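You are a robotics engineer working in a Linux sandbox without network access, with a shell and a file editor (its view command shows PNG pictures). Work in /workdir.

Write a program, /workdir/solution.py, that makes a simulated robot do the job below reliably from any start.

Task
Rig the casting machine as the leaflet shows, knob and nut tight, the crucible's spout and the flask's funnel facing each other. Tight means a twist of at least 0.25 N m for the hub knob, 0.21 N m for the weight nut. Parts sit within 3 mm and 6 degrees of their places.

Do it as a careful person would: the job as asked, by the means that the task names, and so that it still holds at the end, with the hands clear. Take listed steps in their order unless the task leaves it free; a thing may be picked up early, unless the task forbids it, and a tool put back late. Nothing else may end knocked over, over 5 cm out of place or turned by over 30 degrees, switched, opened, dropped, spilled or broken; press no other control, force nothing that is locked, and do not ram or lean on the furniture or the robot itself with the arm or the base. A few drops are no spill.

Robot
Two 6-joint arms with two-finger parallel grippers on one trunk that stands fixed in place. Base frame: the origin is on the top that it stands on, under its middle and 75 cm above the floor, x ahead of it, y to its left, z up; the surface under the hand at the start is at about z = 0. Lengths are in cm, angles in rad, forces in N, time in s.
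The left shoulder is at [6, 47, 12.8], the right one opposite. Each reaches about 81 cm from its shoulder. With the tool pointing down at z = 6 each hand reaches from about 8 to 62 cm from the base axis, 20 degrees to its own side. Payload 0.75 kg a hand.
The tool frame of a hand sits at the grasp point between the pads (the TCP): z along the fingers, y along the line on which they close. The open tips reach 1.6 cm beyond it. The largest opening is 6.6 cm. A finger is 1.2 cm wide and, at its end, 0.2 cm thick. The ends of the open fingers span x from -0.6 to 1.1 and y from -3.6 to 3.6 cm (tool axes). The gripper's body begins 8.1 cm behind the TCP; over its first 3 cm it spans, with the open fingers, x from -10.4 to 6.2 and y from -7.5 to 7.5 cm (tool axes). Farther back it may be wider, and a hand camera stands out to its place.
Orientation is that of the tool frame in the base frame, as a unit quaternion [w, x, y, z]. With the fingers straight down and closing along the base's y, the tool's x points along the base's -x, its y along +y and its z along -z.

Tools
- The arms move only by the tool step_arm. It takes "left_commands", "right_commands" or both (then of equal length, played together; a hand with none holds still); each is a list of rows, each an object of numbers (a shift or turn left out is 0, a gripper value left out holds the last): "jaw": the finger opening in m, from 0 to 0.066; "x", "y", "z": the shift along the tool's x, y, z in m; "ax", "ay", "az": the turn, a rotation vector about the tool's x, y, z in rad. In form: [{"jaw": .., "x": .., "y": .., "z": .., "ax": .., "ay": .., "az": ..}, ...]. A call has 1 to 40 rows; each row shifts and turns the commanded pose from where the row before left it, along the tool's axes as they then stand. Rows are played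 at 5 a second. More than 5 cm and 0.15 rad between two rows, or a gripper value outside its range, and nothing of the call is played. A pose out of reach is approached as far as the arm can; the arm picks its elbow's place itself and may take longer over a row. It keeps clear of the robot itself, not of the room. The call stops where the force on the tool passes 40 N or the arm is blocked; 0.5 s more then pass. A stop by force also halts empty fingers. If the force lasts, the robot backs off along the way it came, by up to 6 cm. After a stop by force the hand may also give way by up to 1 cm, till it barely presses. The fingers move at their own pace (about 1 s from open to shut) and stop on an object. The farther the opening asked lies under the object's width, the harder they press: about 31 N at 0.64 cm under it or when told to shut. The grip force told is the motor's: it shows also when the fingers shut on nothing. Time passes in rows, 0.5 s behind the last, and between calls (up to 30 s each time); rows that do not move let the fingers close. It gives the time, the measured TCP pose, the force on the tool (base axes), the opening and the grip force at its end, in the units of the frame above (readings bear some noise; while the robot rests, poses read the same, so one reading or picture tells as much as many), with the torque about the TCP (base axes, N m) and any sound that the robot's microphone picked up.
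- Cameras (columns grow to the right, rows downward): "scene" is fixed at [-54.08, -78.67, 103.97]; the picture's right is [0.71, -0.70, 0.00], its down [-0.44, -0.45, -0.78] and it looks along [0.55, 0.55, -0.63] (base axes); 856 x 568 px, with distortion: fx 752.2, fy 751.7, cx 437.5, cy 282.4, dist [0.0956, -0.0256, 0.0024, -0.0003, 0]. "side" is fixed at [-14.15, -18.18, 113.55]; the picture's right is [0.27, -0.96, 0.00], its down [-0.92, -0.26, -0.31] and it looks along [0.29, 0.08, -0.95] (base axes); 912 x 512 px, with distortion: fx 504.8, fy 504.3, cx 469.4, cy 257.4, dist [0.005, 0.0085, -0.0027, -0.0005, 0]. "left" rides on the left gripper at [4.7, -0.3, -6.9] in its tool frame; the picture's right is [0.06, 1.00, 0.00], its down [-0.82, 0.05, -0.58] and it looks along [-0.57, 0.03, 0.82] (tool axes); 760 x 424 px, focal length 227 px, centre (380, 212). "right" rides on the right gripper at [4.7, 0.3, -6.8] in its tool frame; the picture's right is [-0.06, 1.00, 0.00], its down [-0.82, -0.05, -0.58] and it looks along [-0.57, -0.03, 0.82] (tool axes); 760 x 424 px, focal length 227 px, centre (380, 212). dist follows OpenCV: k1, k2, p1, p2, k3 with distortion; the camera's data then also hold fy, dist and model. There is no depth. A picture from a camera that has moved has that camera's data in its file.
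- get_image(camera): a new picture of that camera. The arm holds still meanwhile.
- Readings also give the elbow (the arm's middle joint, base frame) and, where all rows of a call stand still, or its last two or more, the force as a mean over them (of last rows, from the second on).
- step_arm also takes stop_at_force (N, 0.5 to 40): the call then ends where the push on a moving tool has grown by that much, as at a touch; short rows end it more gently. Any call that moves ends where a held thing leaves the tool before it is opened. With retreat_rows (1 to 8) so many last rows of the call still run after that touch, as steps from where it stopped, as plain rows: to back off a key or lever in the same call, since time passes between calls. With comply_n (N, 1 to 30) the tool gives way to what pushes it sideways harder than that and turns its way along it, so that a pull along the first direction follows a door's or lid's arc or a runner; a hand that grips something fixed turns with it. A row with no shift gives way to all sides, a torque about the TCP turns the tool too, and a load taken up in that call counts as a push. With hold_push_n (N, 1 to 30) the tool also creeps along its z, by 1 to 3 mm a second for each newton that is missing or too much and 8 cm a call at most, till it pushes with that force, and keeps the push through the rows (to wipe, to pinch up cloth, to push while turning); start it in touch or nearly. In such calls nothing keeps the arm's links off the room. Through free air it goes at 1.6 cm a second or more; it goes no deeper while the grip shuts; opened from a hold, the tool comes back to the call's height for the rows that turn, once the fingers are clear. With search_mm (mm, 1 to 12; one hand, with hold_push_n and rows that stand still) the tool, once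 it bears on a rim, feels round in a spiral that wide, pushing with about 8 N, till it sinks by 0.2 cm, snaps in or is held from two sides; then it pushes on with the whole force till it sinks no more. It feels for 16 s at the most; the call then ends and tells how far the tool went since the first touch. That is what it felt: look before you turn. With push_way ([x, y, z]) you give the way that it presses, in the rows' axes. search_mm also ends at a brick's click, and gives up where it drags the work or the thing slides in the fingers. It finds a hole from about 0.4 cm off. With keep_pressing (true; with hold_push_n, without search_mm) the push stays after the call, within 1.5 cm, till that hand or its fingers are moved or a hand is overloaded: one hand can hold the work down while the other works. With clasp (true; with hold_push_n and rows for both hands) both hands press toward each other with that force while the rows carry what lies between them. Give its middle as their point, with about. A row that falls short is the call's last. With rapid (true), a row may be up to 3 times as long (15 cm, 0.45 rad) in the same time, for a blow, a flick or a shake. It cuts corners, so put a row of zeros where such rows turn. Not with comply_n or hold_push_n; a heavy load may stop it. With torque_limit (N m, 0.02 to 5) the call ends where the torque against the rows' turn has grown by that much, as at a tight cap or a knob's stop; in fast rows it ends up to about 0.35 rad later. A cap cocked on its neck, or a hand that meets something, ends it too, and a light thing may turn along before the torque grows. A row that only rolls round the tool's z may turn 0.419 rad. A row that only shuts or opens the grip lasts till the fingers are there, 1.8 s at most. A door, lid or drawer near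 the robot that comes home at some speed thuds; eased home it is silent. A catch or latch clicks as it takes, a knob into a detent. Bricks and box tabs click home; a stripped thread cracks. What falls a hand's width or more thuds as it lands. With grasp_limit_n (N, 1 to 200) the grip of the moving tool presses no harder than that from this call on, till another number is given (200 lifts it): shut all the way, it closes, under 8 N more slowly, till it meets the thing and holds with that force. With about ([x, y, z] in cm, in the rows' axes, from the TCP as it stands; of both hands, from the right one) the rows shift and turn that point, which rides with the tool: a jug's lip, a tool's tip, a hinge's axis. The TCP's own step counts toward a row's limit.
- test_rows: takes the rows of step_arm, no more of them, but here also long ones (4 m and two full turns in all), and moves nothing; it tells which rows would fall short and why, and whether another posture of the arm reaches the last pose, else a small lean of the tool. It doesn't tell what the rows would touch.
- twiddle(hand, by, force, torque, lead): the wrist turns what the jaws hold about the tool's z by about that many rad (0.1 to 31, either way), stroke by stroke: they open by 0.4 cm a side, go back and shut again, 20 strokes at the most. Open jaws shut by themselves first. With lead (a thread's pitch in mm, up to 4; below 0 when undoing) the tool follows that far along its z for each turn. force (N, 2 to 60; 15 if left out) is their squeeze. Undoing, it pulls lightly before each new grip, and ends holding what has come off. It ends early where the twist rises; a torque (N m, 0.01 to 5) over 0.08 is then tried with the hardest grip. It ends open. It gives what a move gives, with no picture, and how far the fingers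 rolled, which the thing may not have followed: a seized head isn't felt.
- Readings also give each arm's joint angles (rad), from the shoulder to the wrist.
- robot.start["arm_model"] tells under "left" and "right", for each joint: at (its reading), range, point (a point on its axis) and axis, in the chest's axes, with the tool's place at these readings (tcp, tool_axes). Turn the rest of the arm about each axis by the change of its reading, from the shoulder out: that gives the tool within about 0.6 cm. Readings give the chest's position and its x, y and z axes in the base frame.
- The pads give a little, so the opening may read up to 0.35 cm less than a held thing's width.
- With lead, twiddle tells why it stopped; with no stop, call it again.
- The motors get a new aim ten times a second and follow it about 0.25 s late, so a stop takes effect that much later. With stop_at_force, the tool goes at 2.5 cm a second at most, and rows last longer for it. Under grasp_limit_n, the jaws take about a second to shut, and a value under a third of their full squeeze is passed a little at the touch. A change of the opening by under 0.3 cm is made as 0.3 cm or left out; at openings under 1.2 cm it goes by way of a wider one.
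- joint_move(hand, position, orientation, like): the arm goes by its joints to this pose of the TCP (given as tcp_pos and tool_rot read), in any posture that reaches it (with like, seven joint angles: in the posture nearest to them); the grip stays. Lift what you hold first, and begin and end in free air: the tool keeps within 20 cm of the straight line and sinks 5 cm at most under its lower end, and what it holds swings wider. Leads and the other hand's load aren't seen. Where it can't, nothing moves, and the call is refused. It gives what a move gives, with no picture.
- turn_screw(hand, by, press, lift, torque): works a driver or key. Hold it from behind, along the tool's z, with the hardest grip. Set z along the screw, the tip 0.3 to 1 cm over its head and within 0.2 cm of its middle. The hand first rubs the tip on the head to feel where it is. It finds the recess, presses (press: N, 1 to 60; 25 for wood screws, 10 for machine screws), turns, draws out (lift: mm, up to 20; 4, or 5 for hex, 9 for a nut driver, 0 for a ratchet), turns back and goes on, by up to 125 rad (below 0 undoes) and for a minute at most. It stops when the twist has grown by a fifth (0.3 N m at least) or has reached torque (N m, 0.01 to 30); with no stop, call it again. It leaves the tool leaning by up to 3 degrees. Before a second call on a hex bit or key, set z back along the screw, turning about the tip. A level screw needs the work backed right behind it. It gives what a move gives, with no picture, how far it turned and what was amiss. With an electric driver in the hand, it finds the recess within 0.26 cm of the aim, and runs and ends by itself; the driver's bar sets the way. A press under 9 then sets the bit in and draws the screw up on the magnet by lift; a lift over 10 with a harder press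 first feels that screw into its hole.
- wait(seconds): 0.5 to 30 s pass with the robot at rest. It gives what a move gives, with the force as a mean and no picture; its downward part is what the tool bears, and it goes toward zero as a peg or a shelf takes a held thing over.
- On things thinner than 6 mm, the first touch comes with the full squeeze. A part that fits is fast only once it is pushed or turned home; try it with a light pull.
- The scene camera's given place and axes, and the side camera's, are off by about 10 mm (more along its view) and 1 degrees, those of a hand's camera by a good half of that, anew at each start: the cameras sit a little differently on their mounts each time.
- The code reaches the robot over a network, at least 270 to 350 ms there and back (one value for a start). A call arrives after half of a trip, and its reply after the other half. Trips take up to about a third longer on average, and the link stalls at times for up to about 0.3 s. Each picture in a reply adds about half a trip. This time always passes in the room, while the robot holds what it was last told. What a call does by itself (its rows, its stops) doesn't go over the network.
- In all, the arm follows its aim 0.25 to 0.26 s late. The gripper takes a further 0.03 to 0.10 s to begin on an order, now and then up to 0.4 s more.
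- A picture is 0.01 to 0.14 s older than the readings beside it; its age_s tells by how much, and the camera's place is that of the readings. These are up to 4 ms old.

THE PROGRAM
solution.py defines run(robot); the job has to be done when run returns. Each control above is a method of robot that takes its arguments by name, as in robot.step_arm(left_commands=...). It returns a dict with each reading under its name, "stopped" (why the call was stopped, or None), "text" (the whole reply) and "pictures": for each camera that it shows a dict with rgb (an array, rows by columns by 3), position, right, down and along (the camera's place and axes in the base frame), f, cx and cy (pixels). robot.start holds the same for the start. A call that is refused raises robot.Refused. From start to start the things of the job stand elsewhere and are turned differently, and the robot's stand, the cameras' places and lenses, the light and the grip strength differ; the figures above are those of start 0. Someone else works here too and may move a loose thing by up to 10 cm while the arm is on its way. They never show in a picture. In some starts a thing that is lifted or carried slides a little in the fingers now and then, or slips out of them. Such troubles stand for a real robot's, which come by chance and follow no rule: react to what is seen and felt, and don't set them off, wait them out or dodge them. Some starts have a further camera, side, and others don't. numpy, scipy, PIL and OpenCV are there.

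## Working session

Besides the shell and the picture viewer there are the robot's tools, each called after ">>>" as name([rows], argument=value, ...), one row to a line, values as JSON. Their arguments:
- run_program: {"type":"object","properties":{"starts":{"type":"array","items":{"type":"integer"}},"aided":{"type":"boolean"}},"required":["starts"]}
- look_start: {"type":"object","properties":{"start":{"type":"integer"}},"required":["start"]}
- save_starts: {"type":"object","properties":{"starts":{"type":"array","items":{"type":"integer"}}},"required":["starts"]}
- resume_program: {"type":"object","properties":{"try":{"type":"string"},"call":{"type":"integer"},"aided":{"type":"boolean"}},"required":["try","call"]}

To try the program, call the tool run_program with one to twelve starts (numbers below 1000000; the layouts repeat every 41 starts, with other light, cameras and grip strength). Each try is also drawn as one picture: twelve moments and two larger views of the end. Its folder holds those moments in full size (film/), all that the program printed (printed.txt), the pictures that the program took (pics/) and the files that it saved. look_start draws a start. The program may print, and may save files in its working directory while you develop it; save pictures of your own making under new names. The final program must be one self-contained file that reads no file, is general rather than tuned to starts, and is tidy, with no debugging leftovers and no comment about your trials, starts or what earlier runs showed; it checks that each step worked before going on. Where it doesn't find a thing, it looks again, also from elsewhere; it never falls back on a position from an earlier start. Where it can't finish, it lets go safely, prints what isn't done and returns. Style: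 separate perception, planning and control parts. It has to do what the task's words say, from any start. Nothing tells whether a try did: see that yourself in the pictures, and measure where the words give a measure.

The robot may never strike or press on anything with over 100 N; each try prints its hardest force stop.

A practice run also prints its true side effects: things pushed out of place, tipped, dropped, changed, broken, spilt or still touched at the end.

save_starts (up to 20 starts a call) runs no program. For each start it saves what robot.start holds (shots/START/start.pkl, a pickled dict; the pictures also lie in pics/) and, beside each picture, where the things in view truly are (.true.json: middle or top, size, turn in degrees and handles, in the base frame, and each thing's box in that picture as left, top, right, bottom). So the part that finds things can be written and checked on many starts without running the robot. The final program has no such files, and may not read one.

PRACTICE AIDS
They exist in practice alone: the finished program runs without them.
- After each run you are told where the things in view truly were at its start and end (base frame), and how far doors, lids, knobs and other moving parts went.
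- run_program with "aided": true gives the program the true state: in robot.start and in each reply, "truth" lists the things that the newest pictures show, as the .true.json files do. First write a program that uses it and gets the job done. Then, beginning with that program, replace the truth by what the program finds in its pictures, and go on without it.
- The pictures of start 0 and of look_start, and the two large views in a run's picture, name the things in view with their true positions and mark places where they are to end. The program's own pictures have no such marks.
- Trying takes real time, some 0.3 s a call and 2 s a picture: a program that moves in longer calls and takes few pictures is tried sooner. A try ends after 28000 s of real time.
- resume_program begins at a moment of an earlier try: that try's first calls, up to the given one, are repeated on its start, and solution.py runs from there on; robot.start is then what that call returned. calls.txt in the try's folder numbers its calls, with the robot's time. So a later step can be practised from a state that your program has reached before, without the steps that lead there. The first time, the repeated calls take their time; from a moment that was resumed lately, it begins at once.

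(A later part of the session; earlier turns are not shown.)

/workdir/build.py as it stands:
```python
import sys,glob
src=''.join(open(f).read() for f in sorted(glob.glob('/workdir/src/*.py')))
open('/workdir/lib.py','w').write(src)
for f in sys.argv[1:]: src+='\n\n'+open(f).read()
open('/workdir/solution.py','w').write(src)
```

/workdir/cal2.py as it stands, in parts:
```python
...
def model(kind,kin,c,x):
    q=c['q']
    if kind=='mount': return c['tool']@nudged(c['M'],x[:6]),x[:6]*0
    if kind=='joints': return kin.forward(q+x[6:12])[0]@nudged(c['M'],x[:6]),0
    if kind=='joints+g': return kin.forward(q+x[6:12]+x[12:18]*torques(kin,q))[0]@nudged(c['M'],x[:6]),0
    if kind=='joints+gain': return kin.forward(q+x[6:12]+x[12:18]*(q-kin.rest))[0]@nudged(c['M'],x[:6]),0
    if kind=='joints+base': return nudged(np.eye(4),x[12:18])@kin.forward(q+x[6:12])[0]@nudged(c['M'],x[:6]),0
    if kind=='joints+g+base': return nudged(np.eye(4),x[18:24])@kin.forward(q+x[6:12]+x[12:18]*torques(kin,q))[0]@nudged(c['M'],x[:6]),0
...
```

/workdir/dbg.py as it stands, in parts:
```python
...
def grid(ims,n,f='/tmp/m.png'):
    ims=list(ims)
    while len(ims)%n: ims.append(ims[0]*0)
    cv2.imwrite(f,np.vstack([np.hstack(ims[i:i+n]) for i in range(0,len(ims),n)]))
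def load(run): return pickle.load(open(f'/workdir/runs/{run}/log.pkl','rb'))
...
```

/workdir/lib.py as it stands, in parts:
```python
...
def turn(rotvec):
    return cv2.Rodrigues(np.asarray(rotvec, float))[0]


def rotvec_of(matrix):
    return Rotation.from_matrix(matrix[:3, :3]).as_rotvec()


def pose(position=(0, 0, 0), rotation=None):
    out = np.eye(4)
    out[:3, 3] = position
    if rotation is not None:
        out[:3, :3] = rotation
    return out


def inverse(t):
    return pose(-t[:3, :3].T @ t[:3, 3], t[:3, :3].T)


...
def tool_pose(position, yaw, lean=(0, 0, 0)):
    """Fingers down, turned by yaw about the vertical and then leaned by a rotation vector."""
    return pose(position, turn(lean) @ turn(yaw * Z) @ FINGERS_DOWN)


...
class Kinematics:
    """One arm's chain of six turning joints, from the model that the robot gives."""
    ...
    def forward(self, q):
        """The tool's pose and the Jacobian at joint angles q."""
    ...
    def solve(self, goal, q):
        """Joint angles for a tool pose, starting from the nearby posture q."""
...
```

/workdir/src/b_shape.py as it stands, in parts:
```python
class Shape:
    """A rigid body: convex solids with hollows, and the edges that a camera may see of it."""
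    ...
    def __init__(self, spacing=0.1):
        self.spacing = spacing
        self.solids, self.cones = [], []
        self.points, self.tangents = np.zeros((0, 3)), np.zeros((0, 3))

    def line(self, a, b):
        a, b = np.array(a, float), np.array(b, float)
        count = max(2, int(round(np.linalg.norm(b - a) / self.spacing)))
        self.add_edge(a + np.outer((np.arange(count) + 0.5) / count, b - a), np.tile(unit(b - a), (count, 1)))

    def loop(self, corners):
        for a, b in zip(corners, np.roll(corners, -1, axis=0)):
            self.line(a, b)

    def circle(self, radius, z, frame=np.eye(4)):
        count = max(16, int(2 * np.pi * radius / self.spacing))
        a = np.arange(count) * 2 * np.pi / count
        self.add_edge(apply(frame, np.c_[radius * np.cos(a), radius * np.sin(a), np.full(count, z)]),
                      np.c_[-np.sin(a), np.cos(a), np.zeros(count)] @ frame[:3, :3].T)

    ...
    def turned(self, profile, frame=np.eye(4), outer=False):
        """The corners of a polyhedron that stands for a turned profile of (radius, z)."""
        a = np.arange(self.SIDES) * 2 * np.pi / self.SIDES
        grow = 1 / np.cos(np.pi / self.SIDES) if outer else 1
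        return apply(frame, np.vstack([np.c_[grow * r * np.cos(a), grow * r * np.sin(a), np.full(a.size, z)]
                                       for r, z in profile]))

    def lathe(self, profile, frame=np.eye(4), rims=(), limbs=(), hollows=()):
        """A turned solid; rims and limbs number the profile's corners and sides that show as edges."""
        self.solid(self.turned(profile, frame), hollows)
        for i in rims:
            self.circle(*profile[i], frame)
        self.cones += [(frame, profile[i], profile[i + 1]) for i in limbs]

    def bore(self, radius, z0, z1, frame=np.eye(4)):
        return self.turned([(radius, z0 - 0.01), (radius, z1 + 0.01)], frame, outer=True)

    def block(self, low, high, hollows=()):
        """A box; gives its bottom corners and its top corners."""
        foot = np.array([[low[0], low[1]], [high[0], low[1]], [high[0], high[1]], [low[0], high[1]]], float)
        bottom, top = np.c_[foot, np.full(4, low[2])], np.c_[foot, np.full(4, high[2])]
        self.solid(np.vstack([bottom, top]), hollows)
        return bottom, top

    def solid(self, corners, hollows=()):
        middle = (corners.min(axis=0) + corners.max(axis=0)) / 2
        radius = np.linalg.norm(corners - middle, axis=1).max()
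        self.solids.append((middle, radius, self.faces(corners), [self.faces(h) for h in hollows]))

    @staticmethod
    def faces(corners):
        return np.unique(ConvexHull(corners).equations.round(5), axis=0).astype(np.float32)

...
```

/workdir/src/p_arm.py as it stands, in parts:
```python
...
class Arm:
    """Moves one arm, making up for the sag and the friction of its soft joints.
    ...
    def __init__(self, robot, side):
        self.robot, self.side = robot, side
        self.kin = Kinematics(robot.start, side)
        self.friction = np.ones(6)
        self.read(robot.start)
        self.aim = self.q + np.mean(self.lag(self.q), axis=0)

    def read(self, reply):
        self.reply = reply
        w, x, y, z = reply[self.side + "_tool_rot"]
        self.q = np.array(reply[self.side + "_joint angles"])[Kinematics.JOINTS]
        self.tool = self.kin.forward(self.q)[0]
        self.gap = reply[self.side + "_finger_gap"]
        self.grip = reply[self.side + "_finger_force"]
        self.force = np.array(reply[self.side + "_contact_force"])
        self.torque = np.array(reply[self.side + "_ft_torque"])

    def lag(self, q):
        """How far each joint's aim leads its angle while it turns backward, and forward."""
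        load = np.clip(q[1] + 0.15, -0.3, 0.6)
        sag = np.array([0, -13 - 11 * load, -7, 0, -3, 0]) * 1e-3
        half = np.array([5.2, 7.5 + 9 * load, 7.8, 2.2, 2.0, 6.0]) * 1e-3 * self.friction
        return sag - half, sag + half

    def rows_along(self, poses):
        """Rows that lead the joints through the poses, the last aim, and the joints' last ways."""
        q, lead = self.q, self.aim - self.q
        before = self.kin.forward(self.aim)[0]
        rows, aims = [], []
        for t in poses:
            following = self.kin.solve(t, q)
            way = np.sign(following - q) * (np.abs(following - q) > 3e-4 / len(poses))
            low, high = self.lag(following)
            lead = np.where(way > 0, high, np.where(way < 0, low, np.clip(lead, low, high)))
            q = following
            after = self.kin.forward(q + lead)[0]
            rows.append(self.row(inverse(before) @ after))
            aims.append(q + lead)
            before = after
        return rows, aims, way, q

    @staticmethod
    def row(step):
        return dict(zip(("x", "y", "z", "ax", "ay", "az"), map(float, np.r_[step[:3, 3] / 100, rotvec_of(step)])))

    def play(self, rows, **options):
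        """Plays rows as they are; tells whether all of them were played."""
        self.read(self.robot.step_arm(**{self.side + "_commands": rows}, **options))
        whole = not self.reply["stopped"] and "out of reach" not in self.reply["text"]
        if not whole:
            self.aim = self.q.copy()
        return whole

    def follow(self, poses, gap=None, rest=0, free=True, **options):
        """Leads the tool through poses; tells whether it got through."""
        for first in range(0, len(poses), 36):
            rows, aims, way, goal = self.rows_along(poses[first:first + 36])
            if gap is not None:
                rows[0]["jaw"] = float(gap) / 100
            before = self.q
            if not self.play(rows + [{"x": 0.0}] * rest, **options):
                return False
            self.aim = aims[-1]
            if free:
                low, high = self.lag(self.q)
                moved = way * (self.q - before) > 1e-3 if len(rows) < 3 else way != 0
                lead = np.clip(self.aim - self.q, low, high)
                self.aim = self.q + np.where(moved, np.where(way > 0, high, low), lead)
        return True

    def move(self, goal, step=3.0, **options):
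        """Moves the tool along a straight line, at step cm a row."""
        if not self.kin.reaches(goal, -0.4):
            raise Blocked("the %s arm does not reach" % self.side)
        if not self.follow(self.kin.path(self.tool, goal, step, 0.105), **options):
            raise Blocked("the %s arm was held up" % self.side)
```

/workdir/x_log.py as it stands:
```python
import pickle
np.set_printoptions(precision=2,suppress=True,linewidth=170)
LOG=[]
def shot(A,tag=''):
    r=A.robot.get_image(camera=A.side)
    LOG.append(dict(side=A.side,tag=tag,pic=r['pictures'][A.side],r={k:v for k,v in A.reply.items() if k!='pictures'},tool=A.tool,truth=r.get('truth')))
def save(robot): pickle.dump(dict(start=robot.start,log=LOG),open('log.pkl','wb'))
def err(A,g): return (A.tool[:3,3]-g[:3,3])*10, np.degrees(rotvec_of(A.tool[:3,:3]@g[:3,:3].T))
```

```bash
cd /workdir && python3 - <<'E'
s=open('src/b_shape.py').read()
s=s.replace("""        self.solids.append((middle, radius, self.faces(corners), [self.faces(h) for h in hollows]))
""","""        self.solids.append((middle, radius, self.faces(corners), [self.faces(h) for h in hollows]))
        self.hulls.append(corners)
""").replace("self.solids, self.cones = [], []","self.solids, self.hulls, self.cones = [], [], []")
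open('src/b_shape.py','w').write(s)
E
cat > src/c_models.py <<'E'


# ======================================================================================
# What the things look like
#
# Each body's origin is the middle of its underside. The machine's x axis runs from the
# spindle toward the flask, and every part's x axis lies that way once it is mounted.
# ======================================================================================

HUB_TOP, SPINDLE_TOP = 6.05, 9.6
SOCKET, SOCKET_TOP = np.array([5.19, -3.65]), 3.55
BAR_THICKNESS, BAR_BALANCE, DRIVE_PIN = 1.2, 3.0, -2.5
STUD, STUD_TOP = -11.5, 6.8
CARRIAGE_AT, CRADLE_AT, PLATE_AT, PIN_SPREAD = 7.2, 14.2, 17.3, 1.4
ALONG_X = turn(Y * np.pi / 2)


def base_shape():
    s = Shape(0.2)
    s.lathe([(7.6, 0), (7.6, 0.58)], rims=(0, 1))
    s.lathe([(5.04, 0.58), (4.86, 4.0), (4.5, 4.7), (3.8, 5.0)], limbs=(0,))
    s.lathe([(3.18, 5.0), (3.18, HUB_TOP)], rims=(1,))
    s.lathe([(0.49, HUB_TOP), (0.49, SPINDLE_TOP - 0.1), (0.39, SPINDLE_TOP)], rims=(2,), limbs=(0,))
    s.lathe([(0.27, HUB_TOP), (0.27, 7.0)], pose([DRIVE_PIN, 0, 0]), rims=(0,), limbs=(0,))
    socket = pose([*SOCKET, 0])
    s.lathe([(0.9, 0.58), (0.9, SOCKET_TOP)], socket, rims=(1,), limbs=(0,), hollows=[s.bore(0.475, 1, SOCKET_TOP, socket)])
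    s.circle(0.475, SOCKET_TOP, socket)
    for angle in np.radians([-90, -135, 135, 45]):
        s.circle(0.42, 0.78, pose([6.5 * np.cos(angle), 6.5 * np.sin(angle), 0]))
    return s


def bar_shape():
    s, t, drive = Shape(0.2), BAR_THICKNESS, pose([DRIVE_PIN, 0, 0])
    _, top = s.block((-14.2, -1.81, 0), (PLATE_AT + 0.5, 1.81, t), [s.bore(0.51, 0, t), s.bore(0.31, 0, t, drive)])
    for i in (0, 2, 3):
        s.line(top[i], top[(i + 1) % 4])
    s.circle(0.51, t)
    s.circle(0.31, t, drive)
    bottom, top = s.block((PLATE_AT - 0.03, -2.68, t), (PLATE_AT + 0.48, 2.68, 7.37))
    s.loop(top)
    for a, b in zip(bottom, top):
        s.line(a, b)
    s.lathe([(0.39, t), (0.39, STUD_TOP - 0.08), (0.31, STUD_TOP)], pose([STUD, 0, 0]), rims=(0, 2), limbs=(0,))
    for x in np.add.outer([CARRIAGE_AT, CRADLE_AT], [-PIN_SPREAD, PIN_SPREAD]).flat:
        s.lathe([(0.285, t), (0.285, t + 0.8)], pose([x, 0, 0]), rims=(0,), limbs=(0,))
    return s


def ring_shape(profile, hole, rims, limbs=(0,), boss=None):
    s, height = Shape(), profile[-1][1]
    s.lathe(profile, rims=rims, limbs=limbs, hollows=[s.bore(hole, 0, height)])
    s.circle(hole, height)
    if boss:
        s.lathe([(boss, 0), (boss, profile[0][1])], rims=(0,), limbs=(0,), hollows=[s.bore(hole, 0, height)])
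    return s


def carriage_shape():
    s, holes = Shape(), [pose([x, 0, 0]) for x in (-PIN_SPREAD, PIN_SPREAD)]
    bottom, top = s.block((-2.4, -2.4, 0), (2.4, 2.4, 0.9), [s.bore(0.35, 0, 0.9, hole) for hole in holes])
    s.box_edges(bottom, top)
    for hole in holes:
        s.circle(0.35, 0.9, hole)
    s.lathe([(2.22, 0.9), (2.22, 1.77), (2.19, 1.8)], rims=(1,), limbs=(0,), hollows=[s.bore(1.8, 0.9, 1.8)])
    s.circle(1.8, 1.8)
    return s


def cradle_shape():
    s, holes = Shape(), [pose([x, 0, 0]) for x in (-PIN_SPREAD, PIN_SPREAD)]
    s.block((-2.4, -2.6, 0), (2.4, 2.6, 0.9), [s.bore(0.355, 0, 0.9, hole) for hole in holes])
    for hole in holes:
        s.circle(0.355, 0.9, hole)
    section = np.array([(-2.6, 0), (-2.6, 2.7), (-0.82, 0.9), (0.82, 0.9), (2.6, 2.7), (2.6, 0)])
    for way in (-1, 1):
        s.solid(np.array([(x, way * y, z) for x in (-2.4, 2.4) for y, z in ((0.82, 0.9), (2.6, 0.9), (2.6, 2.7))]))
    s.box_edges(np.c_[np.full(6, -2.4), section], np.c_[np.full(6, 2.4), section])
    return s


def flask_shape():
    s = Shape()
    s.lathe([(2.49, -2.745), (2.49, 2.745)], pose([0, 0, 2.5], ALONG_X), rims=(0, 1), limbs=(0,))
    return s


def crucible_shape():
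    s = Shape()
    well = [s.turned([(1.28, 0.68), (2.04, 3.71)], outer=True)]
    s.lathe([(1.57, 0), (1.9, 2.5)], rims=(0,), limbs=(0,), hollows=well)
    s.lathe([(1.9, 2.5), (2.43, 3.67), (2.35, 3.7)], rims=(1,), hollows=well)
    s.circle(2.03, 3.7)
    s.circle(1.28, 0.68)
    s.lathe([(0.69, 2.3), (0.69, 3.82)], pose([0, 0, 2.82], ALONG_X), rims=(1,), limbs=(0,))
    return s


def rod_shape():
    s = Shape()
    s.lathe([(0.7, 7.7), (0.7, 9.82), (0.55, 10)], rims=(0, 1), limbs=(0,))
    s.lathe([(0.4, 0), (0.4, 7.7)], limbs=(0,))
    return s


def finger_edges(gap):
    """The fingers' sharp outline, in the tool's frame."""
    s = Shape()
    for way in (-1, 1):
        front, back, outer, heel, shin = ([x, way * (gap / 2 + y), z] for x, y, z in (
            (0.865, 0, 1.6), (-0.105, 0, 1.6), (0.865, 0.13, 1.6), (-2.66, 0.72, -5.4), (1.78, 2.225, -3.0)))
        s.line(front, back)
        s.line(back, heel)
        s.line(outer, shin)
    return s


def finger_solids(gap):
    """The fingers, a little enlarged, as far as they block the hand camera's view."""
    blade = [(0.95, -0.06, 1.68), (-0.19, -0.06, 1.68), (0.95, 0.2, 1.68), (-0.19, 0.2, 1.68),
             (-2.76, 0.62, -5.4), (2.3, 0.5, -5.4), (2.4, 3.4, -5.4), (-2.76, 3.4, -5.4)]
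    root = [(x, y, z) for y in (0.55, 3.4) for x, z in ((0.4, -3), (1.9, -3.2), (2.5, -3.8), (2.8, -4.6), (2.8, -9),
                                                        (-2.8, -9), (-2.8, -5.5))]
    s = Shape()
    for way in (-1, 1):
        for corners in (blade, root):
            s.solid((np.array(corners) + [0, gap / 2, 0]) * [1, way, 1])
    return s
E
python3 - <<'E'
s=open('/workdir/src/b_shape.py').read()
s=s.replace("""    def circle(self, radius""","""    def box_edges(self, near, far):
        self.loop(near)
        self.loop(far)
        for a, b in zip(near, far):
            self.line(a, b)

    def circle(self, radius""")
open('/workdir/src/b_shape.py','w').write(s)
s=open('/workdir/src/p_arm.py').read()
old=s[s.index("    def rows_along"):s.index("    def play")]
new='''    def rows_along(self, poses):
        """Rows that lead the joints through the poses, the last aim, and the joints' last ways."""
        q, lead = self.q, self.aim - self.q
        before = self.model.forward(self.aim)[0]
        rows = []
        for t in poses:
            following = self.kin.solve(t, q)
            way = np.sign(following - q) * (np.abs(following - q) > 3e-4 / len(poses))
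            low, high = self.lag(following)
            lead = np.where(way > 0, high, np.where(way < 0, low, np.clip(lead, low, high)))
            q = following
            after = self.model.forward(q + lead)[0]
            rows += self.rows(inverse(before) @ after)
            before = after
        return rows, q + lead, way

    @staticmethod
    def rows(step):
        """A step in the tool's frame as rows that are short enough."""
        shift, rotvec = step[:3, 3], rotvec_of(step)
        count = int(max(np.linalg.norm(shift) / 4.8, np.linalg.norm(rotvec) / 0.145)) + 1
        return [dict(zip(("x", "y", "z", "ax", "ay", "az"),
                         map(float, np.r_[turn(-rotvec * i / count) @ shift / 100, rotvec] / count)))
                for i in range(count)]

'''
s=s.replace(old,new)
old=s[s.index("    def follow"):s.index("    def move")]
new='''    def follow(self, poses, gap=None, rest=0, free=True, **options):
        """Leads the tool through poses; tells whether it got through."""
        rows, aim, way = self.rows_along(poses)
        if gap is not None:
            rows[0]["jaw"] = float(gap) / 100
        before, rows = self.q, rows + [{"x": 0.0}] * rest
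        if not all(self.play(rows[first:first + 40], **options) for first in range(0, len(rows), 40)):
            return False
        self.aim = aim
        if free:
            low, high = self.lag(self.q)
            moved = way * (self.q - before) > 1e-3 if len(poses) < 3 else way != 0
            lead = np.clip(aim - self.q, low, high)
            self.aim = self.q + np.where(moved, np.where(way > 0, high, low), lead)
        return True

'''
s=s.replace(old,new)
s=s.replace("self.kin = Kinematics(robot.start, side)","self.model = self.kin = Kinematics(robot.start, side)").replace('        w, x, y, z = reply[self.side + "_tool_rot"]\n','')
open('/workdir/src/p_arm.py','w').write(s)
E
cat > x3.py <<'E'
SURVEY=[(33,22,24,0,0),(35,26,23,0,0.45),(30,10,23,-90,0.1),(30,30,24,-80,-0.1),(25,12,24,-170,0.0),(17,20,23,-175,0.3),(31,30,24,90,0.0),(32,46,24,85,0.25)]
def run(robot):
    L=Arm(robot,'left'); R=Arm(robot,'right')
    for A in (L,R): A.move(A.tool,rest=3); shot(A,'start')
    R.move(tool_pose([28,-45,30],0))
    for A,sg in ((L,1),(R,-1)):
        for k,(x,y,z,yaw,nod) in enumerate(SURVEY):
            g=tool_pose([x,sg*y,z],sg*np.radians(yaw))@pose(rotation=turn(-nod*Y))
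            try: A.move(g,rest=4); shot(A,'survey')
            except Blocked as e: print(k,e,A.reply['text'][-400:-150])
        A.move(tool_pose([30,sg*40,25],0),gap=3.0,rest=5); shot(A,'gap')
        A.move(tool_pose([28,sg*45,30],0),gap=6.6)
    save(robot)
E
python3 build.py x_log.py x3.py
```

```text
(no output)
```

>>> run_program(starts=[0,2,3,5,6,7,10,11,15,16,22,29], aided=true)

```text
start 0: the program ran to its end; ended at 101 s after 45 calls; force stops 0; side effects: none; picture: runs/010_start0/film.png
truly, at the start (base frame, cm): casting arm middle [30.5, -2.2, 4.9], turned -170.0 degrees; thick washer middle [45.6, 34.0, 1.4], turned 72.0 degrees; counterweight middle [30.8, 18.3, 0.7], turned -105.0 degrees; counterweight middle [13.7, 21.7, 0.7], turned -9.0 degrees; counterweight middle [38.4, 37.1, 1.7], turned 7.0 degrees; stop rod middle [44.2, 39.7, 6.0], turned -97.0 degrees; flask cradle middle [2.3, -12.3, 1.4], turned -60.0 degrees; plaster flask middle [27.4, -14.1, 2.5], turned -104.0 degrees; crucible carriage middle [46.3, -34.6, 0.9], turned 40.0 degrees; crucible middle [43.9, -16.0, 1.9], turned 21.0 degrees; hub knob middle [28.8, 30.5, 1.5], turned 110.0 degrees; weight nut middle [30.4, 10.9, 1.2], turned 88.0 degrees; flask chock middle [34.5, -18.0, 1.2], turned -90.0 degrees; arm rest middle [21.9, 5.7, 0.6], turned -82.0 degrees; weight board middle [33.8, 37.5, 1.5], turned -97.0 degrees; casting machine leaflet middle [61.4, -1.6, 13.3], turned -90.0 degrees
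truly, at the end (base frame, cm): casting arm middle [30.5, -2.2, 4.9], turned -170.0 degrees; thick washer middle [45.6, 34.0, 1.4], turned 72.0 degrees; counterweight middle [30.8, 18.3, 0.7], turned -105.0 degrees; counterweight middle [13.7, 21.7, 0.7], turned -9.0 degrees; counterweight middle [38.4, 37.1, 1.7], turned 7.0 degrees; stop rod middle [44.2, 39.7, 6.0], turned -97.0 degrees; flask cradle middle [2.3, -12.3, 1.4], turned -60.0 degrees; plaster flask middle [27.4, -14.1, 2.5], turned -104.0 degrees; crucible carriage middle [46.3, -34.6, 0.9], turned 40.0 degrees; crucible middle [43.9, -16.0, 1.9], turned 21.0 degrees; hub knob middle [28.8, 30.5, 1.5], turned 110.0 degrees; weight nut middle [30.4, 10.9, 1.2], turned 88.0 degrees; stepped stick middle [37.0, -46.5, 8.0], turned -90.0 degrees; end knob middle [29.5, -46.5, 2.0], turned -90.0 degrees; stick board middle [33.5, -46.5, 1.0], turned -90.0 degrees; weight board middle [33.8, 37.5, 1.5], turned -97.0 degrees

start 2: the program ran to its end; ended at 105 s after 45 calls; force stops 0; side effects: none; picture: runs/010_start2/film.png
truly, at the start (base frame, cm): casting arm middle [11.4, 16.0, 3.7], turned 94.0 degrees; thick washer middle [49.0, 46.4, 0.4], turned 100.0 degrees; counterweight middle [27.7, 28.2, 0.7], turned 51.0 degrees; counterweight middle [23.9, 20.6, 0.7], turned 171.0 degrees; counterweight middle [19.8, 39.2, 1.7], turned -164.0 degrees; stop rod middle [40.5, 42.0, 6.0], turned -90.0 degrees; flask cradle middle [31.8, -3.4, 1.4], turned -123.0 degrees; plaster flask middle [26.8, -29.7, 2.5], turned -139.0 degrees; crucible carriage middle [9.2, -18.9, 0.9], turned 34.0 degrees; crucible middle [42.0, -21.8, 1.9], turned -82.0 degrees; hub knob middle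 [42.0, 21.1, 1.1], turned -110.0 degrees; weight nut middle [39.5, 27.7, 0.8], turned 51.0 degrees; flask chock middle [29.5, -13.0, 1.2], turned -90.0 degrees; arm rest middle [15.8, 16.1, 0.6], turned -86.0 degrees; casting machine leaflet middle [56.9, 11.5, 13.3], turned -90.0 degrees; weight board middle [30.5, 38.5, 1.5], turned -90.0 degrees
truly, at the end (base frame, cm): casting arm middle [11.4, 16.0, 3.7], turned 94.0 degrees; thick washer middle [49.0, 46.4, 0.4], turned 100.0 degrees; counterweight middle [27.7, 28.2, 0.7], turned 51.0 degrees; counterweight middle [23.9, 20.6, 0.7], turned 171.0 degrees; counterweight middle [19.8, 39.2, 1.7], turned -164.0 degrees; stop rod middle [40.5, 42.0, 6.0], turned -90.0 degrees; flask cradle middle [31.8, -3.4, 1.4], turned -123.0 degrees; plaster flask middle [26.8, -29.7, 2.5], turned -139.0 degrees; crucible carriage middle [9.2, -18.9, 0.9], turned 34.0 degrees; crucible middle [42.0, -21.8, 1.9], turned -82.0 degrees; hub knob middle [42.0, 21.1, 1.1], turned -110.0 degrees; weight nut middle [39.5, 27.7, 0.8], turned 51.0 degrees; stepped stick middle [32.0, -41.5, 8.0], turned -90.0 degrees; end knob middle [24.5, -41.5, 2.0], turned -90.0 degrees; stick board middle [28.5, -41.5, 1.0], turned -90.0 degrees; weight board middle [30.5, 38.5, 1.5], turned -90.0 degrees

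start 3: the program ran to its end; ended at 103 s after 45 calls; force stops 0; side effects: none; picture: runs/010_start3/film.png
truly, at the start (base frame, cm): casting arm middle [23.5, -11.2, 4.3], turned 96.0 degrees; thick washer middle [45.3, 8.2, 0.4], turned 155.0 degrees; counterweight middle [15.9, 29.1, 0.7], turned 102.0 degrees; counterweight middle [53.7, 21.5, 0.7], turned 81.0 degrees; counterweight middle [33.2, 11.0, 0.7], turned -56.0 degrees; stop rod middle [46.5, 26.7, 6.0], turned -93.0 degrees; flask cradle middle [35.2, -40.4, 1.4], turned -20.0 degrees; plaster flask middle [44.1, -23.3, 2.5], turned -73.0 degrees; crucible carriage middle [13.0, -31.6, 0.9], turned -89.0 degrees; crucible middle [43.4, -10.5, 1.9], turned -180.0 degrees; hub knob middle [44.6, 36.7, 1.1], turned 81.0 degrees; weight nut middle [23.6, 12.3, 0.8], turned 36.0 degrees; flask chock middle [34.5, -28.0, 1.2], turned -90.0 degrees; arm rest middle [26.8, -5.6, 0.6], turned -69.0 degrees; weight board middle [36.3, 23.7, 1.5], turned -93.0 degrees; casting machine leaflet middle [61.9, -5.0, 13.3], turned -91.0 degrees
truly, at the end (base frame, cm): casting arm middle [23.5, -11.2, 4.3], turned 96.0 degrees; thick washer middle [45.3, 8.2, 0.4], turned 155.0 degrees; counterweight middle [15.9, 29.1, 0.7], turned 102.0 degrees; counterweight middle [53.7, 21.5, 0.7], turned 81.0 degrees; counterweight middle [33.2, 11.0, 0.7], turned -56.0 degrees; stop rod middle [46.5, 26.7, 6.0], turned -93.0 degrees; flask cradle middle [35.2, -40.4, 1.4], turned -20.0 degrees; plaster flask middle [44.1, -23.3, 2.5], turned -73.0 degrees; crucible carriage middle [13.0, -31.6, 0.9], turned -89.0 degrees; crucible middle [43.4, -10.5, 1.9], turned -180.0 degrees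; hub knob middle [44.6, 36.7, 1.1], turned 81.0 degrees; weight nut middle [23.6, 12.3, 0.8], turned 36.0 degrees; stepped stick middle [37.0, -56.5, 8.0], turned -90.0 degrees; end knob middle [29.5, -56.5, 2.0], turned -90.0 degrees; stick board middle [33.5, -56.5, 1.0], turned -90.0 degrees; flask chock middle [34.5, -28.0, 1.2], turned -90.0 degrees

start 5: the program ran to its end; ended at 105 s after 45 calls; force stops 0; side effects: none; picture: runs/010_start5/film.png
truly, at the start (base frame, cm): casting arm middle [20.7, 21.6, 3.7], turned 177.0 degrees; thick washer middle [36.8, -2.7, 0.4], turned -5.0 degrees; counterweight middle [33.5, 47.6, 0.7], turned 151.0 degrees; counterweight middle [24.6, 43.0, 0.7], turned -13.0 degrees; counterweight middle [22.1, -2.3, 1.7], turned 149.0 degrees; stop rod middle [45.5, 37.0, 6.0], turned -90.0 degrees; flask cradle middle [32.0, -10.2, 1.4], turned -136.0 degrees; plaster flask middle [46.5, -19.5, 2.5], turned -2.0 degrees; crucible carriage middle [10.1, -17.6, 0.9], turned -155.0 degrees; crucible middle [26.7, -32.1, 1.9], turned 128.0 degrees; hub knob middle [46.7, 20.2, 1.1], turned -76.0 degrees; weight nut middle [56.7, 35.3, 0.8], turned -17.0 degrees; weight board middle [35.5, 33.5, 1.5], turned -90.0 degrees; flask chock middle [34.5, -18.0, 1.2], turned -90.0 degrees; arm rest middle [23.0, 6.5, 0.6], turned -90.0 degrees; casting machine leaflet middle [61.9, 6.5, 13.3], turned -90.0 degrees
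truly, at the end (base frame, cm): casting arm middle [20.7, 21.6, 3.7], turned 177.0 degrees; thick washer middle [36.8, -2.7, 0.4], turned -5.0 degrees; counterweight middle [33.5, 47.6, 0.7], turned 151.0 degrees; counterweight middle [24.6, 43.0, 0.7], turned -13.0 degrees; counterweight middle [22.1, -2.3, 1.7], turned 149.0 degrees; stop rod middle [45.5, 37.0, 6.0], turned -90.0 degrees; flask cradle middle [32.0, -10.2, 1.4], turned -136.0 degrees; plaster flask middle [46.5, -19.5, 2.5], turned -2.0 degrees; crucible carriage middle [10.1, -17.6, 0.9], turned -155.0 degrees; crucible middle [26.7, -32.1, 1.9], turned 128.0 degrees; hub knob middle [46.7, 20.2, 1.1], turned -76.0 degrees; weight nut middle [56.7, 35.3, 0.8], turned -17.0 degrees; stepped stick middle [37.0, -46.5, 8.0], turned -90.0 degrees; end knob middle [29.5, -46.5, 2.0], turned -90.0 degrees; stick board middle [33.5, -46.5, 1.0], turned -90.0 degrees; weight board middle [35.5, 33.5, 1.5], turned -90.0 degrees

start 6: the program ran to its end; ended at 103 s after 45 calls; force stops 0; side effects: none; picture: runs/010_start6/film.png
truly, at the start (base frame, cm): casting arm middle [21.3, 1.3, 4.5], turned 54.0 degrees; thick washer middle [37.2, 14.9, 0.9], turned 18.0 degrees; counterweight middle [47.4, 13.4, 0.7], turned 24.0 degrees; counterweight middle [33.7, 21.8, 0.7], turned 169.0 degrees; counterweight middle [45.1, 22.6, 0.7], turned -80.0 degrees; stop rod middle [42.9, 41.8, 6.0], turned -81.0 degrees; flask cradle middle [11.8, -24.4, 1.4], turned -107.0 degrees; plaster flask middle [40.2, -30.2, 2.5], turned 47.0 degrees; crucible carriage middle [45.2, -13.5, 0.9], turned 15.0 degrees; crucible middle [25.6, -33.7, 1.9], turned 163.0 degrees; hub knob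 middle [10.0, 34.2, 1.1], turned -150.0 degrees; weight nut middle [19.7, 41.2, 1.3], turned -94.0 degrees; stepped stick middle [37.0, -46.5, 8.0], turned -90.0 degrees; flask chock middle [34.5, -18.0, 1.2], turned -90.0 degrees; arm rest middle [22.4, 5.0, 0.6], turned -95.0 degrees; end knob middle [29.5, -46.5, 2.0], turned -90.0 degrees
truly, at the end (base frame, cm): casting arm middle [21.3, 1.3, 4.5], turned 54.0 degrees; thick washer middle [37.2, 14.9, 0.9], turned 18.0 degrees; counterweight middle [47.4, 13.4, 0.7], turned 24.0 degrees; counterweight middle [33.7, 21.8, 0.7], turned 169.0 degrees; counterweight middle [45.1, 22.6, 0.7], turned -80.0 degrees; stop rod middle [42.9, 41.8, 6.0], turned -81.0 degrees; flask cradle middle [11.8, -24.4, 1.4], turned -107.0 degrees; plaster flask middle [40.2, -30.2, 2.5], turned 47.0 degrees; crucible carriage middle [45.2, -13.5, 0.9], turned 15.0 degrees; crucible middle [25.6, -33.7, 1.9], turned 163.0 degrees; hub knob middle [10.0, 34.2, 1.1], turned -150.0 degrees; weight nut middle [19.7, 41.2, 1.3], turned -94.0 degrees; stepped stick middle [37.0, -46.5, 8.0], turned -90.0 degrees; end knob middle [29.5, -46.5, 2.0], turned -90.0 degrees; stick board middle [33.5, -46.5, 1.0], turned -90.0 degrees; weight board middle [33.6, 36.8, 1.5], turned -81.0 degrees

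start 7: the program crashed; ended at 0 s after 0 calls; force stops 0; side effects: none; picture: runs/010_start7/film.png
truly, at the start (base frame, cm): casting arm middle [15.2, 16.2, 3.7], turned 83.0 degrees; thick washer middle [62.3, 23.5, 0.4], turned -58.0 degrees; counterweight middle [44.5, 8.3, 0.7], turned 168.0 degrees; counterweight middle [40.3, 40.0, 0.7], turned -142.0 degrees; counterweight middle [36.7, 20.2, 1.7], turned 46.0 degrees; stop rod middle [45.5, 27.0, 6.0], turned -90.0 degrees; flask cradle middle [19.9, -36.1, 1.4], turned -2.0 degrees; plaster flask middle [29.1, -14.9, 2.5], turned -177.0 degrees; crucible carriage middle [43.0, -15.9, 0.9], turned 45.0 degrees; crucible middle [35.2, -38.9, 1.9], turned -157.0 degrees; hub knob middle [25.3, 33.8, 1.1], turned 180.0 degrees; weight nut middle [28.2, 18.4, 1.8], turned 37.0 degrees; flask chock middle [34.5, -28.0, 1.2], turned -90.0 degrees; weight board middle [35.5, 23.5, 1.5], turned -90.0 degrees; arm rest middle [17.1, -1.7, 0.6], turned -99.0 degrees; casting machine leaflet middle [61.9, -3.5, 13.3], turned -90.0 degrees
truly, at the end (base frame, cm): casting arm middle [15.2, 16.2, 3.7], turned 83.0 degrees; thick washer middle [62.3, 23.5, 0.4], turned -58.0 degrees; counterweight middle [44.5, 8.3, 0.7], turned 168.0 degrees; counterweight middle [40.3, 40.0, 0.7], turned -142.0 degrees; counterweight middle [36.7, 20.2, 1.7], turned 46.0 degrees; stop rod middle [45.5, 27.0, 6.0], turned -90.0 degrees; flask cradle middle [19.9, -36.1, 1.4], turned -2.0 degrees; plaster flask middle [29.1, -14.9, 2.5], turned -177.0 degrees; crucible carriage middle [43.0, -15.9, 0.9], turned 45.0 degrees; crucible middle [35.2, -38.9, 1.9], turned -157.0 degrees; hub knob middle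 [25.3, 33.8, 1.1], turned 180.0 degrees; weight nut middle [28.2, 18.4, 1.8], turned 37.0 degrees; flask chock middle [34.5, -28.0, 1.2], turned -90.0 degrees; weight board middle [35.5, 23.5, 1.5], turned -90.0 degrees; arm rest middle [17.1, -1.7, 0.6], turned -99.0 degrees; casting machine leaflet middle [61.9, -3.5, 13.3], turned -90.0 degrees
Traceback (most recent call last):
  File "solution.py", line 671, in run
    for A in (L,R): A.move(A.tool,rest=3); shot(A,'start')
                    ~~~~~~^^^^^^^^^^^^^^^
  File "solution.py", line 653, in move
    raise Blocked("the %s arm does not reach" % self.side)
<run_path>.Blocked: the left arm does not reach

start 10: the program ran to its end; ended at 104 s after 45 calls; force stops 0; side effects: none; picture: runs/010_start10/film.png
truly, at the start (base frame, cm): casting arm middle [27.2, 20.9, 3.7], turned 180.0 degrees; thick washer middle [52.8, 42.0, 0.4], turned -8.0 degrees; counterweight middle [29.0, -4.0, 0.7], turned -134.0 degrees; counterweight middle [52.9, 33.8, 0.7], turned -142.0 degrees; counterweight middle [14.5, 32.6, 0.7], turned -41.0 degrees; stop rod middle [45.5, 37.0, 6.0], turned -90.0 degrees; flask cradle middle [27.1, -33.5, 1.4], turned -174.0 degrees; plaster flask middle [27.0, 7.4, 2.5], turned 59.0 degrees; crucible carriage middle [42.3, -29.6, 0.9], turned -160.0 degrees; crucible middle [46.2, -17.9, 1.9], turned 3.0 degrees; hub knob middle [21.7, 27.2, 1.2], turned -93.0 degrees; weight nut middle [32.5, 45.3, 0.8], turned 143.0 degrees; flask chock middle [34.5, -18.0, 1.2], turned -90.0 degrees; arm rest middle [22.9, 6.5, 0.6], turned -90.0 degrees; weight board middle [35.5, 33.5, 1.5], turned -90.0 degrees; casting machine leaflet middle [62.0, 4.2, 13.3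], turned -89.0 degrees
truly, at the end (base frame, cm): casting arm middle [27.2, 20.9, 3.7], turned 180.0 degrees; thick washer middle [52.8, 42.0, 0.4], turned -8.0 degrees; counterweight middle [29.0, -4.0, 0.7], turned -134.0 degrees; counterweight middle [52.9, 33.8, 0.7], turned -142.0 degrees; counterweight middle [14.5, 32.6, 0.7], turned -41.0 degrees; stop rod middle [45.5, 37.0, 6.0], turned -90.0 degrees; flask cradle middle [27.1, -33.5, 1.4], turned -174.0 degrees; plaster flask middle [27.0, 7.4, 2.5], turned 59.0 degrees; crucible carriage middle [42.3, -29.6, 0.9], turned -160.0 degrees; crucible middle [46.2, -17.9, 1.9], turned 3.0 degrees; hub knob middle [21.7, 27.2, 1.2], turned -93.0 degrees; weight nut middle [32.5, 45.3, 0.8], turned 143.0 degrees; stepped stick middle [37.0, -46.5, 8.0], turned -90.0 degrees; end knob middle [29.5, -46.5, 2.0], turned -90.0 degrees; stick board middle [33.5, -46.5, 1.0], turned -90.0 degrees; weight board middle [35.5, 33.5, 1.5], turned -90.0 degrees

start 11: the program ran to its end; ended at 101 s after 45 calls; force stops 0; side effects: none; picture: runs/010_start11/film.png
truly, at the start (base frame, cm): casting arm middle [43.2, -20.0, 4.1], turned -85.0 degrees; thick washer middle [14.4, 7.6, 0.4], turned 70.0 degrees; counterweight middle [32.9, 16.5, 0.7], turned 18.0 degrees; counterweight middle [45.4, 10.7, 0.7], turned 113.0 degrees; counterweight middle [46.2, 19.3, 0.7], turned 136.0 degrees; stop rod middle [52.6, 36.0, 6.0], turned -86.0 degrees; flask cradle middle [26.0, -41.8, 1.4], turned 146.0 degrees; plaster flask middle [27.7, 1.5, 2.5], turned -75.0 degrees; crucible carriage middle [11.8, -15.0, 0.9], turned -150.0 degrees; crucible middle [32.8, -12.9, 1.9], turned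 -121.0 degrees; hub knob middle [14.9, 15.9, 1.1], turned -80.0 degrees; weight nut middle [37.8, 39.2, 1.0], turned 24.0 degrees; arm rest middle [23.0, 1.5, 0.6], turned -90.0 degrees; stepped stick middle [37.0, -51.5, 8.0], turned -90.0 degrees; flask chock middle [34.5, -23.0, 1.2], turned -90.0 degrees; end knob middle [29.5, -51.5, 2.0], turned -90.0 degrees
truly, at the end (base frame, cm): casting arm middle [43.2, -20.0, 4.1], turned -85.0 degrees; thick washer middle [14.4, 7.6, 0.4], turned 70.0 degrees; counterweight middle [32.9, 16.5, 0.7], turned 18.0 degrees; counterweight middle [45.4, 10.7, 0.7], turned 113.0 degrees; counterweight middle [46.2, 19.3, 0.7], turned 136.0 degrees; stop rod middle [52.6, 36.0, 6.0], turned -86.0 degrees; flask cradle middle [26.0, -41.8, 1.4], turned 146.0 degrees; plaster flask middle [27.7, 1.5, 2.5], turned -75.0 degrees; crucible carriage middle [11.8, -15.0, 0.9], turned -150.0 degrees; crucible middle [32.8, -12.9, 1.9], turned -121.0 degrees; hub knob middle [14.9, 15.9, 1.1], turned -80.0 degrees; weight nut middle [37.8, 39.2, 1.0], turned 24.0 degrees; stepped stick middle [37.0, -51.5, 8.0], turned -90.0 degrees; end knob middle [29.5, -51.5, 2.0], turned -90.0 degrees; stick board middle [33.5, -51.5, 1.0], turned -90.0 degrees; weight board middle [42.8, 31.8, 1.5], turned -86.0 degrees

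start 15: the program ran to its end; ended at 105 s after 45 calls; force stops 0; side effects: none; picture: runs/010_start15/film.png
truly, at the start (base frame, cm): casting arm middle [15.5, -0.9, 3.7], turned -93.0 degrees; thick washer middle [18.6, 28.1, 0.4], turned -31.0 degrees; counterweight middle [54.7, 23.0, 0.7], turned -166.0 degrees; counterweight middle [9.0, 22.5, 0.7], turned -78.0 degrees; counterweight middle [44.6, 5.1, 0.7], turned 65.0 degrees; stop rod middle [44.9, 20.8, 6.0], turned -90.0 degrees; flask cradle middle [41.6, -16.5, 1.4], turned 165.0 degrees; plaster flask middle [25.1, -19.2, 2.5], turned -165.0 degrees; crucible carriage middle [23.6, -38.4, 0.9], turned 147.0 degrees; crucible middle [38.9, -36.8, 1.9], turned 138.0 degrees; hub knob middle [32.4, 40.1, 1.1], turned -27.0 degrees; weight nut middle [34.3, 9.2, 1.4], turned -4.0 degrees; flask chock middle [34.5, -28.0, 1.2], turned -90.0 degrees; arm rest middle [21.3, -2.7, 0.6], turned -99.0 degrees; weight board middle [34.9, 17.3, 1.5], turned -90.0 degrees; stepped stick middle [37.0, -56.5, 8.0], turned -90.0 degrees
truly, at the end (base frame, cm): casting arm middle [15.5, -0.9, 3.7], turned -93.0 degrees; thick washer middle [18.6, 28.1, 0.4], turned -31.0 degrees; counterweight middle [54.7, 23.0, 0.7], turned -166.0 degrees; counterweight middle [9.0, 22.5, 0.7], turned -78.0 degrees; counterweight middle [44.6, 5.1, 0.7], turned 65.0 degrees; stop rod middle [44.9, 20.8, 6.0], turned -90.0 degrees; flask cradle middle [41.6, -16.5, 1.4], turned 165.0 degrees; plaster flask middle [25.1, -19.2, 2.5], turned -165.0 degrees; crucible carriage middle [23.6, -38.4, 0.9], turned 147.0 degrees; crucible middle [38.9, -36.8, 1.9], turned 138.0 degrees; hub knob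 middle [32.4, 40.1, 1.1], turned -27.0 degrees; weight nut middle [34.3, 9.2, 1.4], turned -4.0 degrees; stepped stick middle [37.0, -56.5, 8.0], turned -90.0 degrees; end knob middle [29.5, -56.5, 2.0], turned -90.0 degrees; stick board middle [33.5, -56.5, 1.0], turned -90.0 degrees; flask chock middle [34.5, -28.0, 1.2], turned -90.0 degrees

start 16: the program ran to its end; ended at 105 s after 45 calls; force stops 0; side effects: none; picture: runs/010_start16/film.png
truly, at the start (base frame, cm): casting arm middle [47.2, 9.6, 4.0], turned 99.0 degrees; thick washer middle [15.7, -3.6, 0.4], turned 99.0 degrees; counterweight middle [36.9, 42.6, 0.7], turned 177.0 degrees; counterweight middle [31.6, 18.5, 0.7], turned 169.0 degrees; counterweight middle [23.9, 18.3, 1.5], turned 128.0 degrees; stop rod middle [45.5, 37.0, 6.0], turned -90.0 degrees; flask cradle middle [32.1, -5.2, 1.4], turned 169.0 degrees; plaster flask middle [44.6, -12.7, 2.5], turned 26.0 degrees; crucible carriage middle [19.7, -35.0, 0.9], turned -123.0 degrees; crucible middle [15.9, -23.0, 1.9], turned -153.0 degrees; hub knob middle [30.0, 50.0, 1.1], turned -36.0 degrees; weight nut middle [58.9, 32.4, 0.8], turned 5.0 degrees; arm rest middle [23.0, 6.5, 0.6], turned -90.0 degrees; flask chock middle [34.5, -18.0, 1.2], turned -90.0 degrees; weight board middle [35.5, 33.5, 1.5], turned -90.0 degrees; casting machine leaflet middle [61.9, 6.5, 13.3], turned -90.0 degrees
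truly, at the end (base frame, cm): casting arm middle [47.2, 9.6, 4.0], turned 99.0 degrees; thick washer middle [15.7, -3.6, 0.4], turned 99.0 degrees; counterweight middle [36.9, 42.6, 0.7], turned 177.0 degrees; counterweight middle [31.6, 18.5, 0.7], turned 169.0 degrees; counterweight middle [23.9, 18.3, 1.5], turned 128.0 degrees; stop rod middle [45.5, 37.0, 6.0], turned -90.0 degrees; flask cradle middle [32.1, -5.2, 1.4], turned 169.0 degrees; plaster flask middle [44.6, -12.7, 2.5], turned 26.0 degrees; crucible carriage middle [19.7, -35.0, 0.9], turned -123.0 degrees; crucible middle [15.9, -23.0, 1.9], turned -153.0 degrees; hub knob middle [30.0, 50.0, 1.1], turned -36.0 degrees; weight nut middle [58.9, 32.4, 0.8], turned 5.0 degrees; stepped stick middle [37.0, -46.5, 8.0], turned -90.0 degrees; end knob middle [29.5, -46.5, 2.0], turned -90.0 degrees; stick board middle [33.5, -46.5, 1.0], turned -90.0 degrees; weight board middle [35.5, 33.5, 1.5], turned -90.0 degrees

start 22: the program ran to its end; ended at 104 s after 45 calls; force stops 0; side effects: none; picture: runs/010_start22/film.png
truly, at the start (base frame, cm): casting arm middle [24.3, 2.8, 4.9], turned 76.0 degrees; thick washer middle [-1.4, 22.4, 0.4], turned -120.0 degrees; counterweight middle [25.5, 37.9, 1.7], turned -5.0 degrees; counterweight middle [21.3, 23.3, 1.7], turned 5.0 degrees; counterweight middle [42.5, 0.8, 0.7], turned -60.0 degrees; stop rod middle [39.1, 39.5, 6.0], turned -72.0 degrees; flask cradle middle [38.3, -11.5, 1.4], turned -45.0 degrees; plaster flask middle [44.9, 10.1, 2.5], turned -103.0 degrees; crucible carriage middle [12.8, -27.9, 0.9], turned -26.0 degrees; crucible middle [36.1, -35.2, 1.9], turned -99.0 degrees; hub knob middle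 [41.7, 33.5, 2.1], turned 62.0 degrees; weight nut middle [24.7, 46.8, 0.8], turned 5.0 degrees; flask chock middle [29.5, -18.0, 1.2], turned -90.0 degrees; arm rest middle [21.5, 7.3, 0.6], turned -79.0 degrees; casting machine leaflet middle [56.9, 6.5, 13.3], turned -90.0 degrees; stepped stick middle [32.0, -46.5, 8.0], turned -90.0 degrees
truly, at the end (base frame, cm): casting arm middle [24.3, 2.8, 4.9], turned 76.0 degrees; thick washer middle [-1.4, 22.4, 0.4], turned -120.0 degrees; counterweight middle [25.5, 37.9, 1.7], turned -5.0 degrees; counterweight middle [21.3, 23.3, 1.7], turned 5.0 degrees; counterweight middle [42.5, 0.8, 0.7], turned -60.0 degrees; stop rod middle [39.1, 39.5, 6.0], turned -72.0 degrees; flask cradle middle [38.3, -11.5, 1.4], turned -45.0 degrees; plaster flask middle [44.9, 10.1, 2.5], turned -103.0 degrees; crucible carriage middle [12.8, -27.9, 0.9], turned -26.0 degrees; crucible middle [36.1, -35.2, 1.9], turned -99.0 degrees; hub knob middle [41.7, 33.5, 2.1], turned 62.0 degrees; weight nut middle [24.7, 46.8, 0.8], turned 5.0 degrees; stepped stick middle [32.0, -46.5, 8.0], turned -90.0 degrees; end knob middle [24.5, -46.5, 2.0], turned -90.0 degrees; stick board middle [28.5, -46.5, 1.0], turned -90.0 degrees; weight board middle [30.7, 33.0, 1.5], turned -72.0 degrees

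start 29: the program ran to its end; ended at 102 s after 45 calls; force stops 0; side effects: none; picture: runs/010_start29/film.png
truly, at the start (base frame, cm): casting arm middle [24.7, 27.8, 4.9], turned -73.0 degrees; thick washer middle [35.2, 39.6, 0.4], turned 172.0 degrees; counterweight middle [16.4, 59.1, 0.7], turned 31.0 degrees; counterweight middle [53.6, 54.1, 0.7], turned 164.0 degrees; counterweight middle [29.9, 69.1, 0.7], turned 94.0 degrees; stop rod middle [45.5, 57.0, 6.0], turned -90.0 degrees; flask cradle middle [10.0, -9.5, 1.4], turned 98.0 degrees; plaster flask middle [42.5, 3.9, 2.5], turned 142.0 degrees; crucible carriage middle [17.6, 5.4, 0.9], turned -32.0 degrees; crucible middle [35.3, -15.4, 1.9], turned -115.0 degrees; hub knob middle [38.8, 69.7, 1.1], turned 36.0 degrees; weight nut middle [29.6, 58.2, 1.8], turned -14.0 degrees; weight board middle [35.5, 53.5, 1.5], turned -90.0 degrees; arm rest middle [24.7, 27.8, 0.6], turned -73.0 degrees; stepped stick middle [37.0, -26.5, 8.0], turned -90.0 degrees; end knob middle [29.5, -26.5, 2.0], turned -90.0 degrees
truly, at the end (base frame, cm): casting arm middle [24.7, 27.8, 4.9], turned -73.0 degrees; thick washer middle [35.2, 39.6, 0.4], turned 172.0 degrees; counterweight middle [16.4, 59.1, 0.7], turned 31.0 degrees; counterweight middle [53.6, 54.1, 0.7], turned 164.0 degrees; counterweight middle [29.9, 69.1, 0.7], turned 94.0 degrees; stop rod middle [45.5, 57.0, 6.0], turned -90.0 degrees; flask cradle middle [10.0, -9.5, 1.4], turned 98.0 degrees; plaster flask middle [42.5, 3.9, 2.5], turned 142.0 degrees; crucible carriage middle [17.6, 5.4, 0.9], turned -32.0 degrees; crucible middle [35.3, -15.4, 1.9], turned -115.0 degrees; hub knob middle [38.8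, 69.7, 1.1], turned 36.0 degrees; weight nut middle [29.6, 58.2, 1.8], turned -14.0 degrees; weight board middle [35.5, 53.5, 1.5], turned -90.0 degrees; stepped stick middle [37.0, -26.5, 8.0], turned -90.0 degrees; end knob middle [29.5, -26.5, 2.0], turned -90.0 degrees; arm rest middle [24.7, 27.8, 0.6], turned -73.0 degrees
```

```bash
cd /workdir
cat > /tmp/a.py <<'E'
from dbg import *
d=load('010_start16')
es=[e for e in d['log'] if e['tag']=='survey']
grid([cv2.resize(np.ascontiguousarray(e['pic']['rgb'][::-1,::-1,::-1]),(475,265),interpolation=cv2.INTER_AREA) for e in es],4)
E
./py /tmp/a.py; cat runs/010_*/printed.txt | head
```

```text
Traceback (most recent call last):
  File "solution.py", line 671, in run
    for A in (L,R): A.move(A.tool,rest=3); shot(A,'start')
                    ~~~~~~^^^^^^^^^^^^^^^
  File "solution.py", line 653, in move
    raise Blocked("the %s arm does not reach" % self.side)
```

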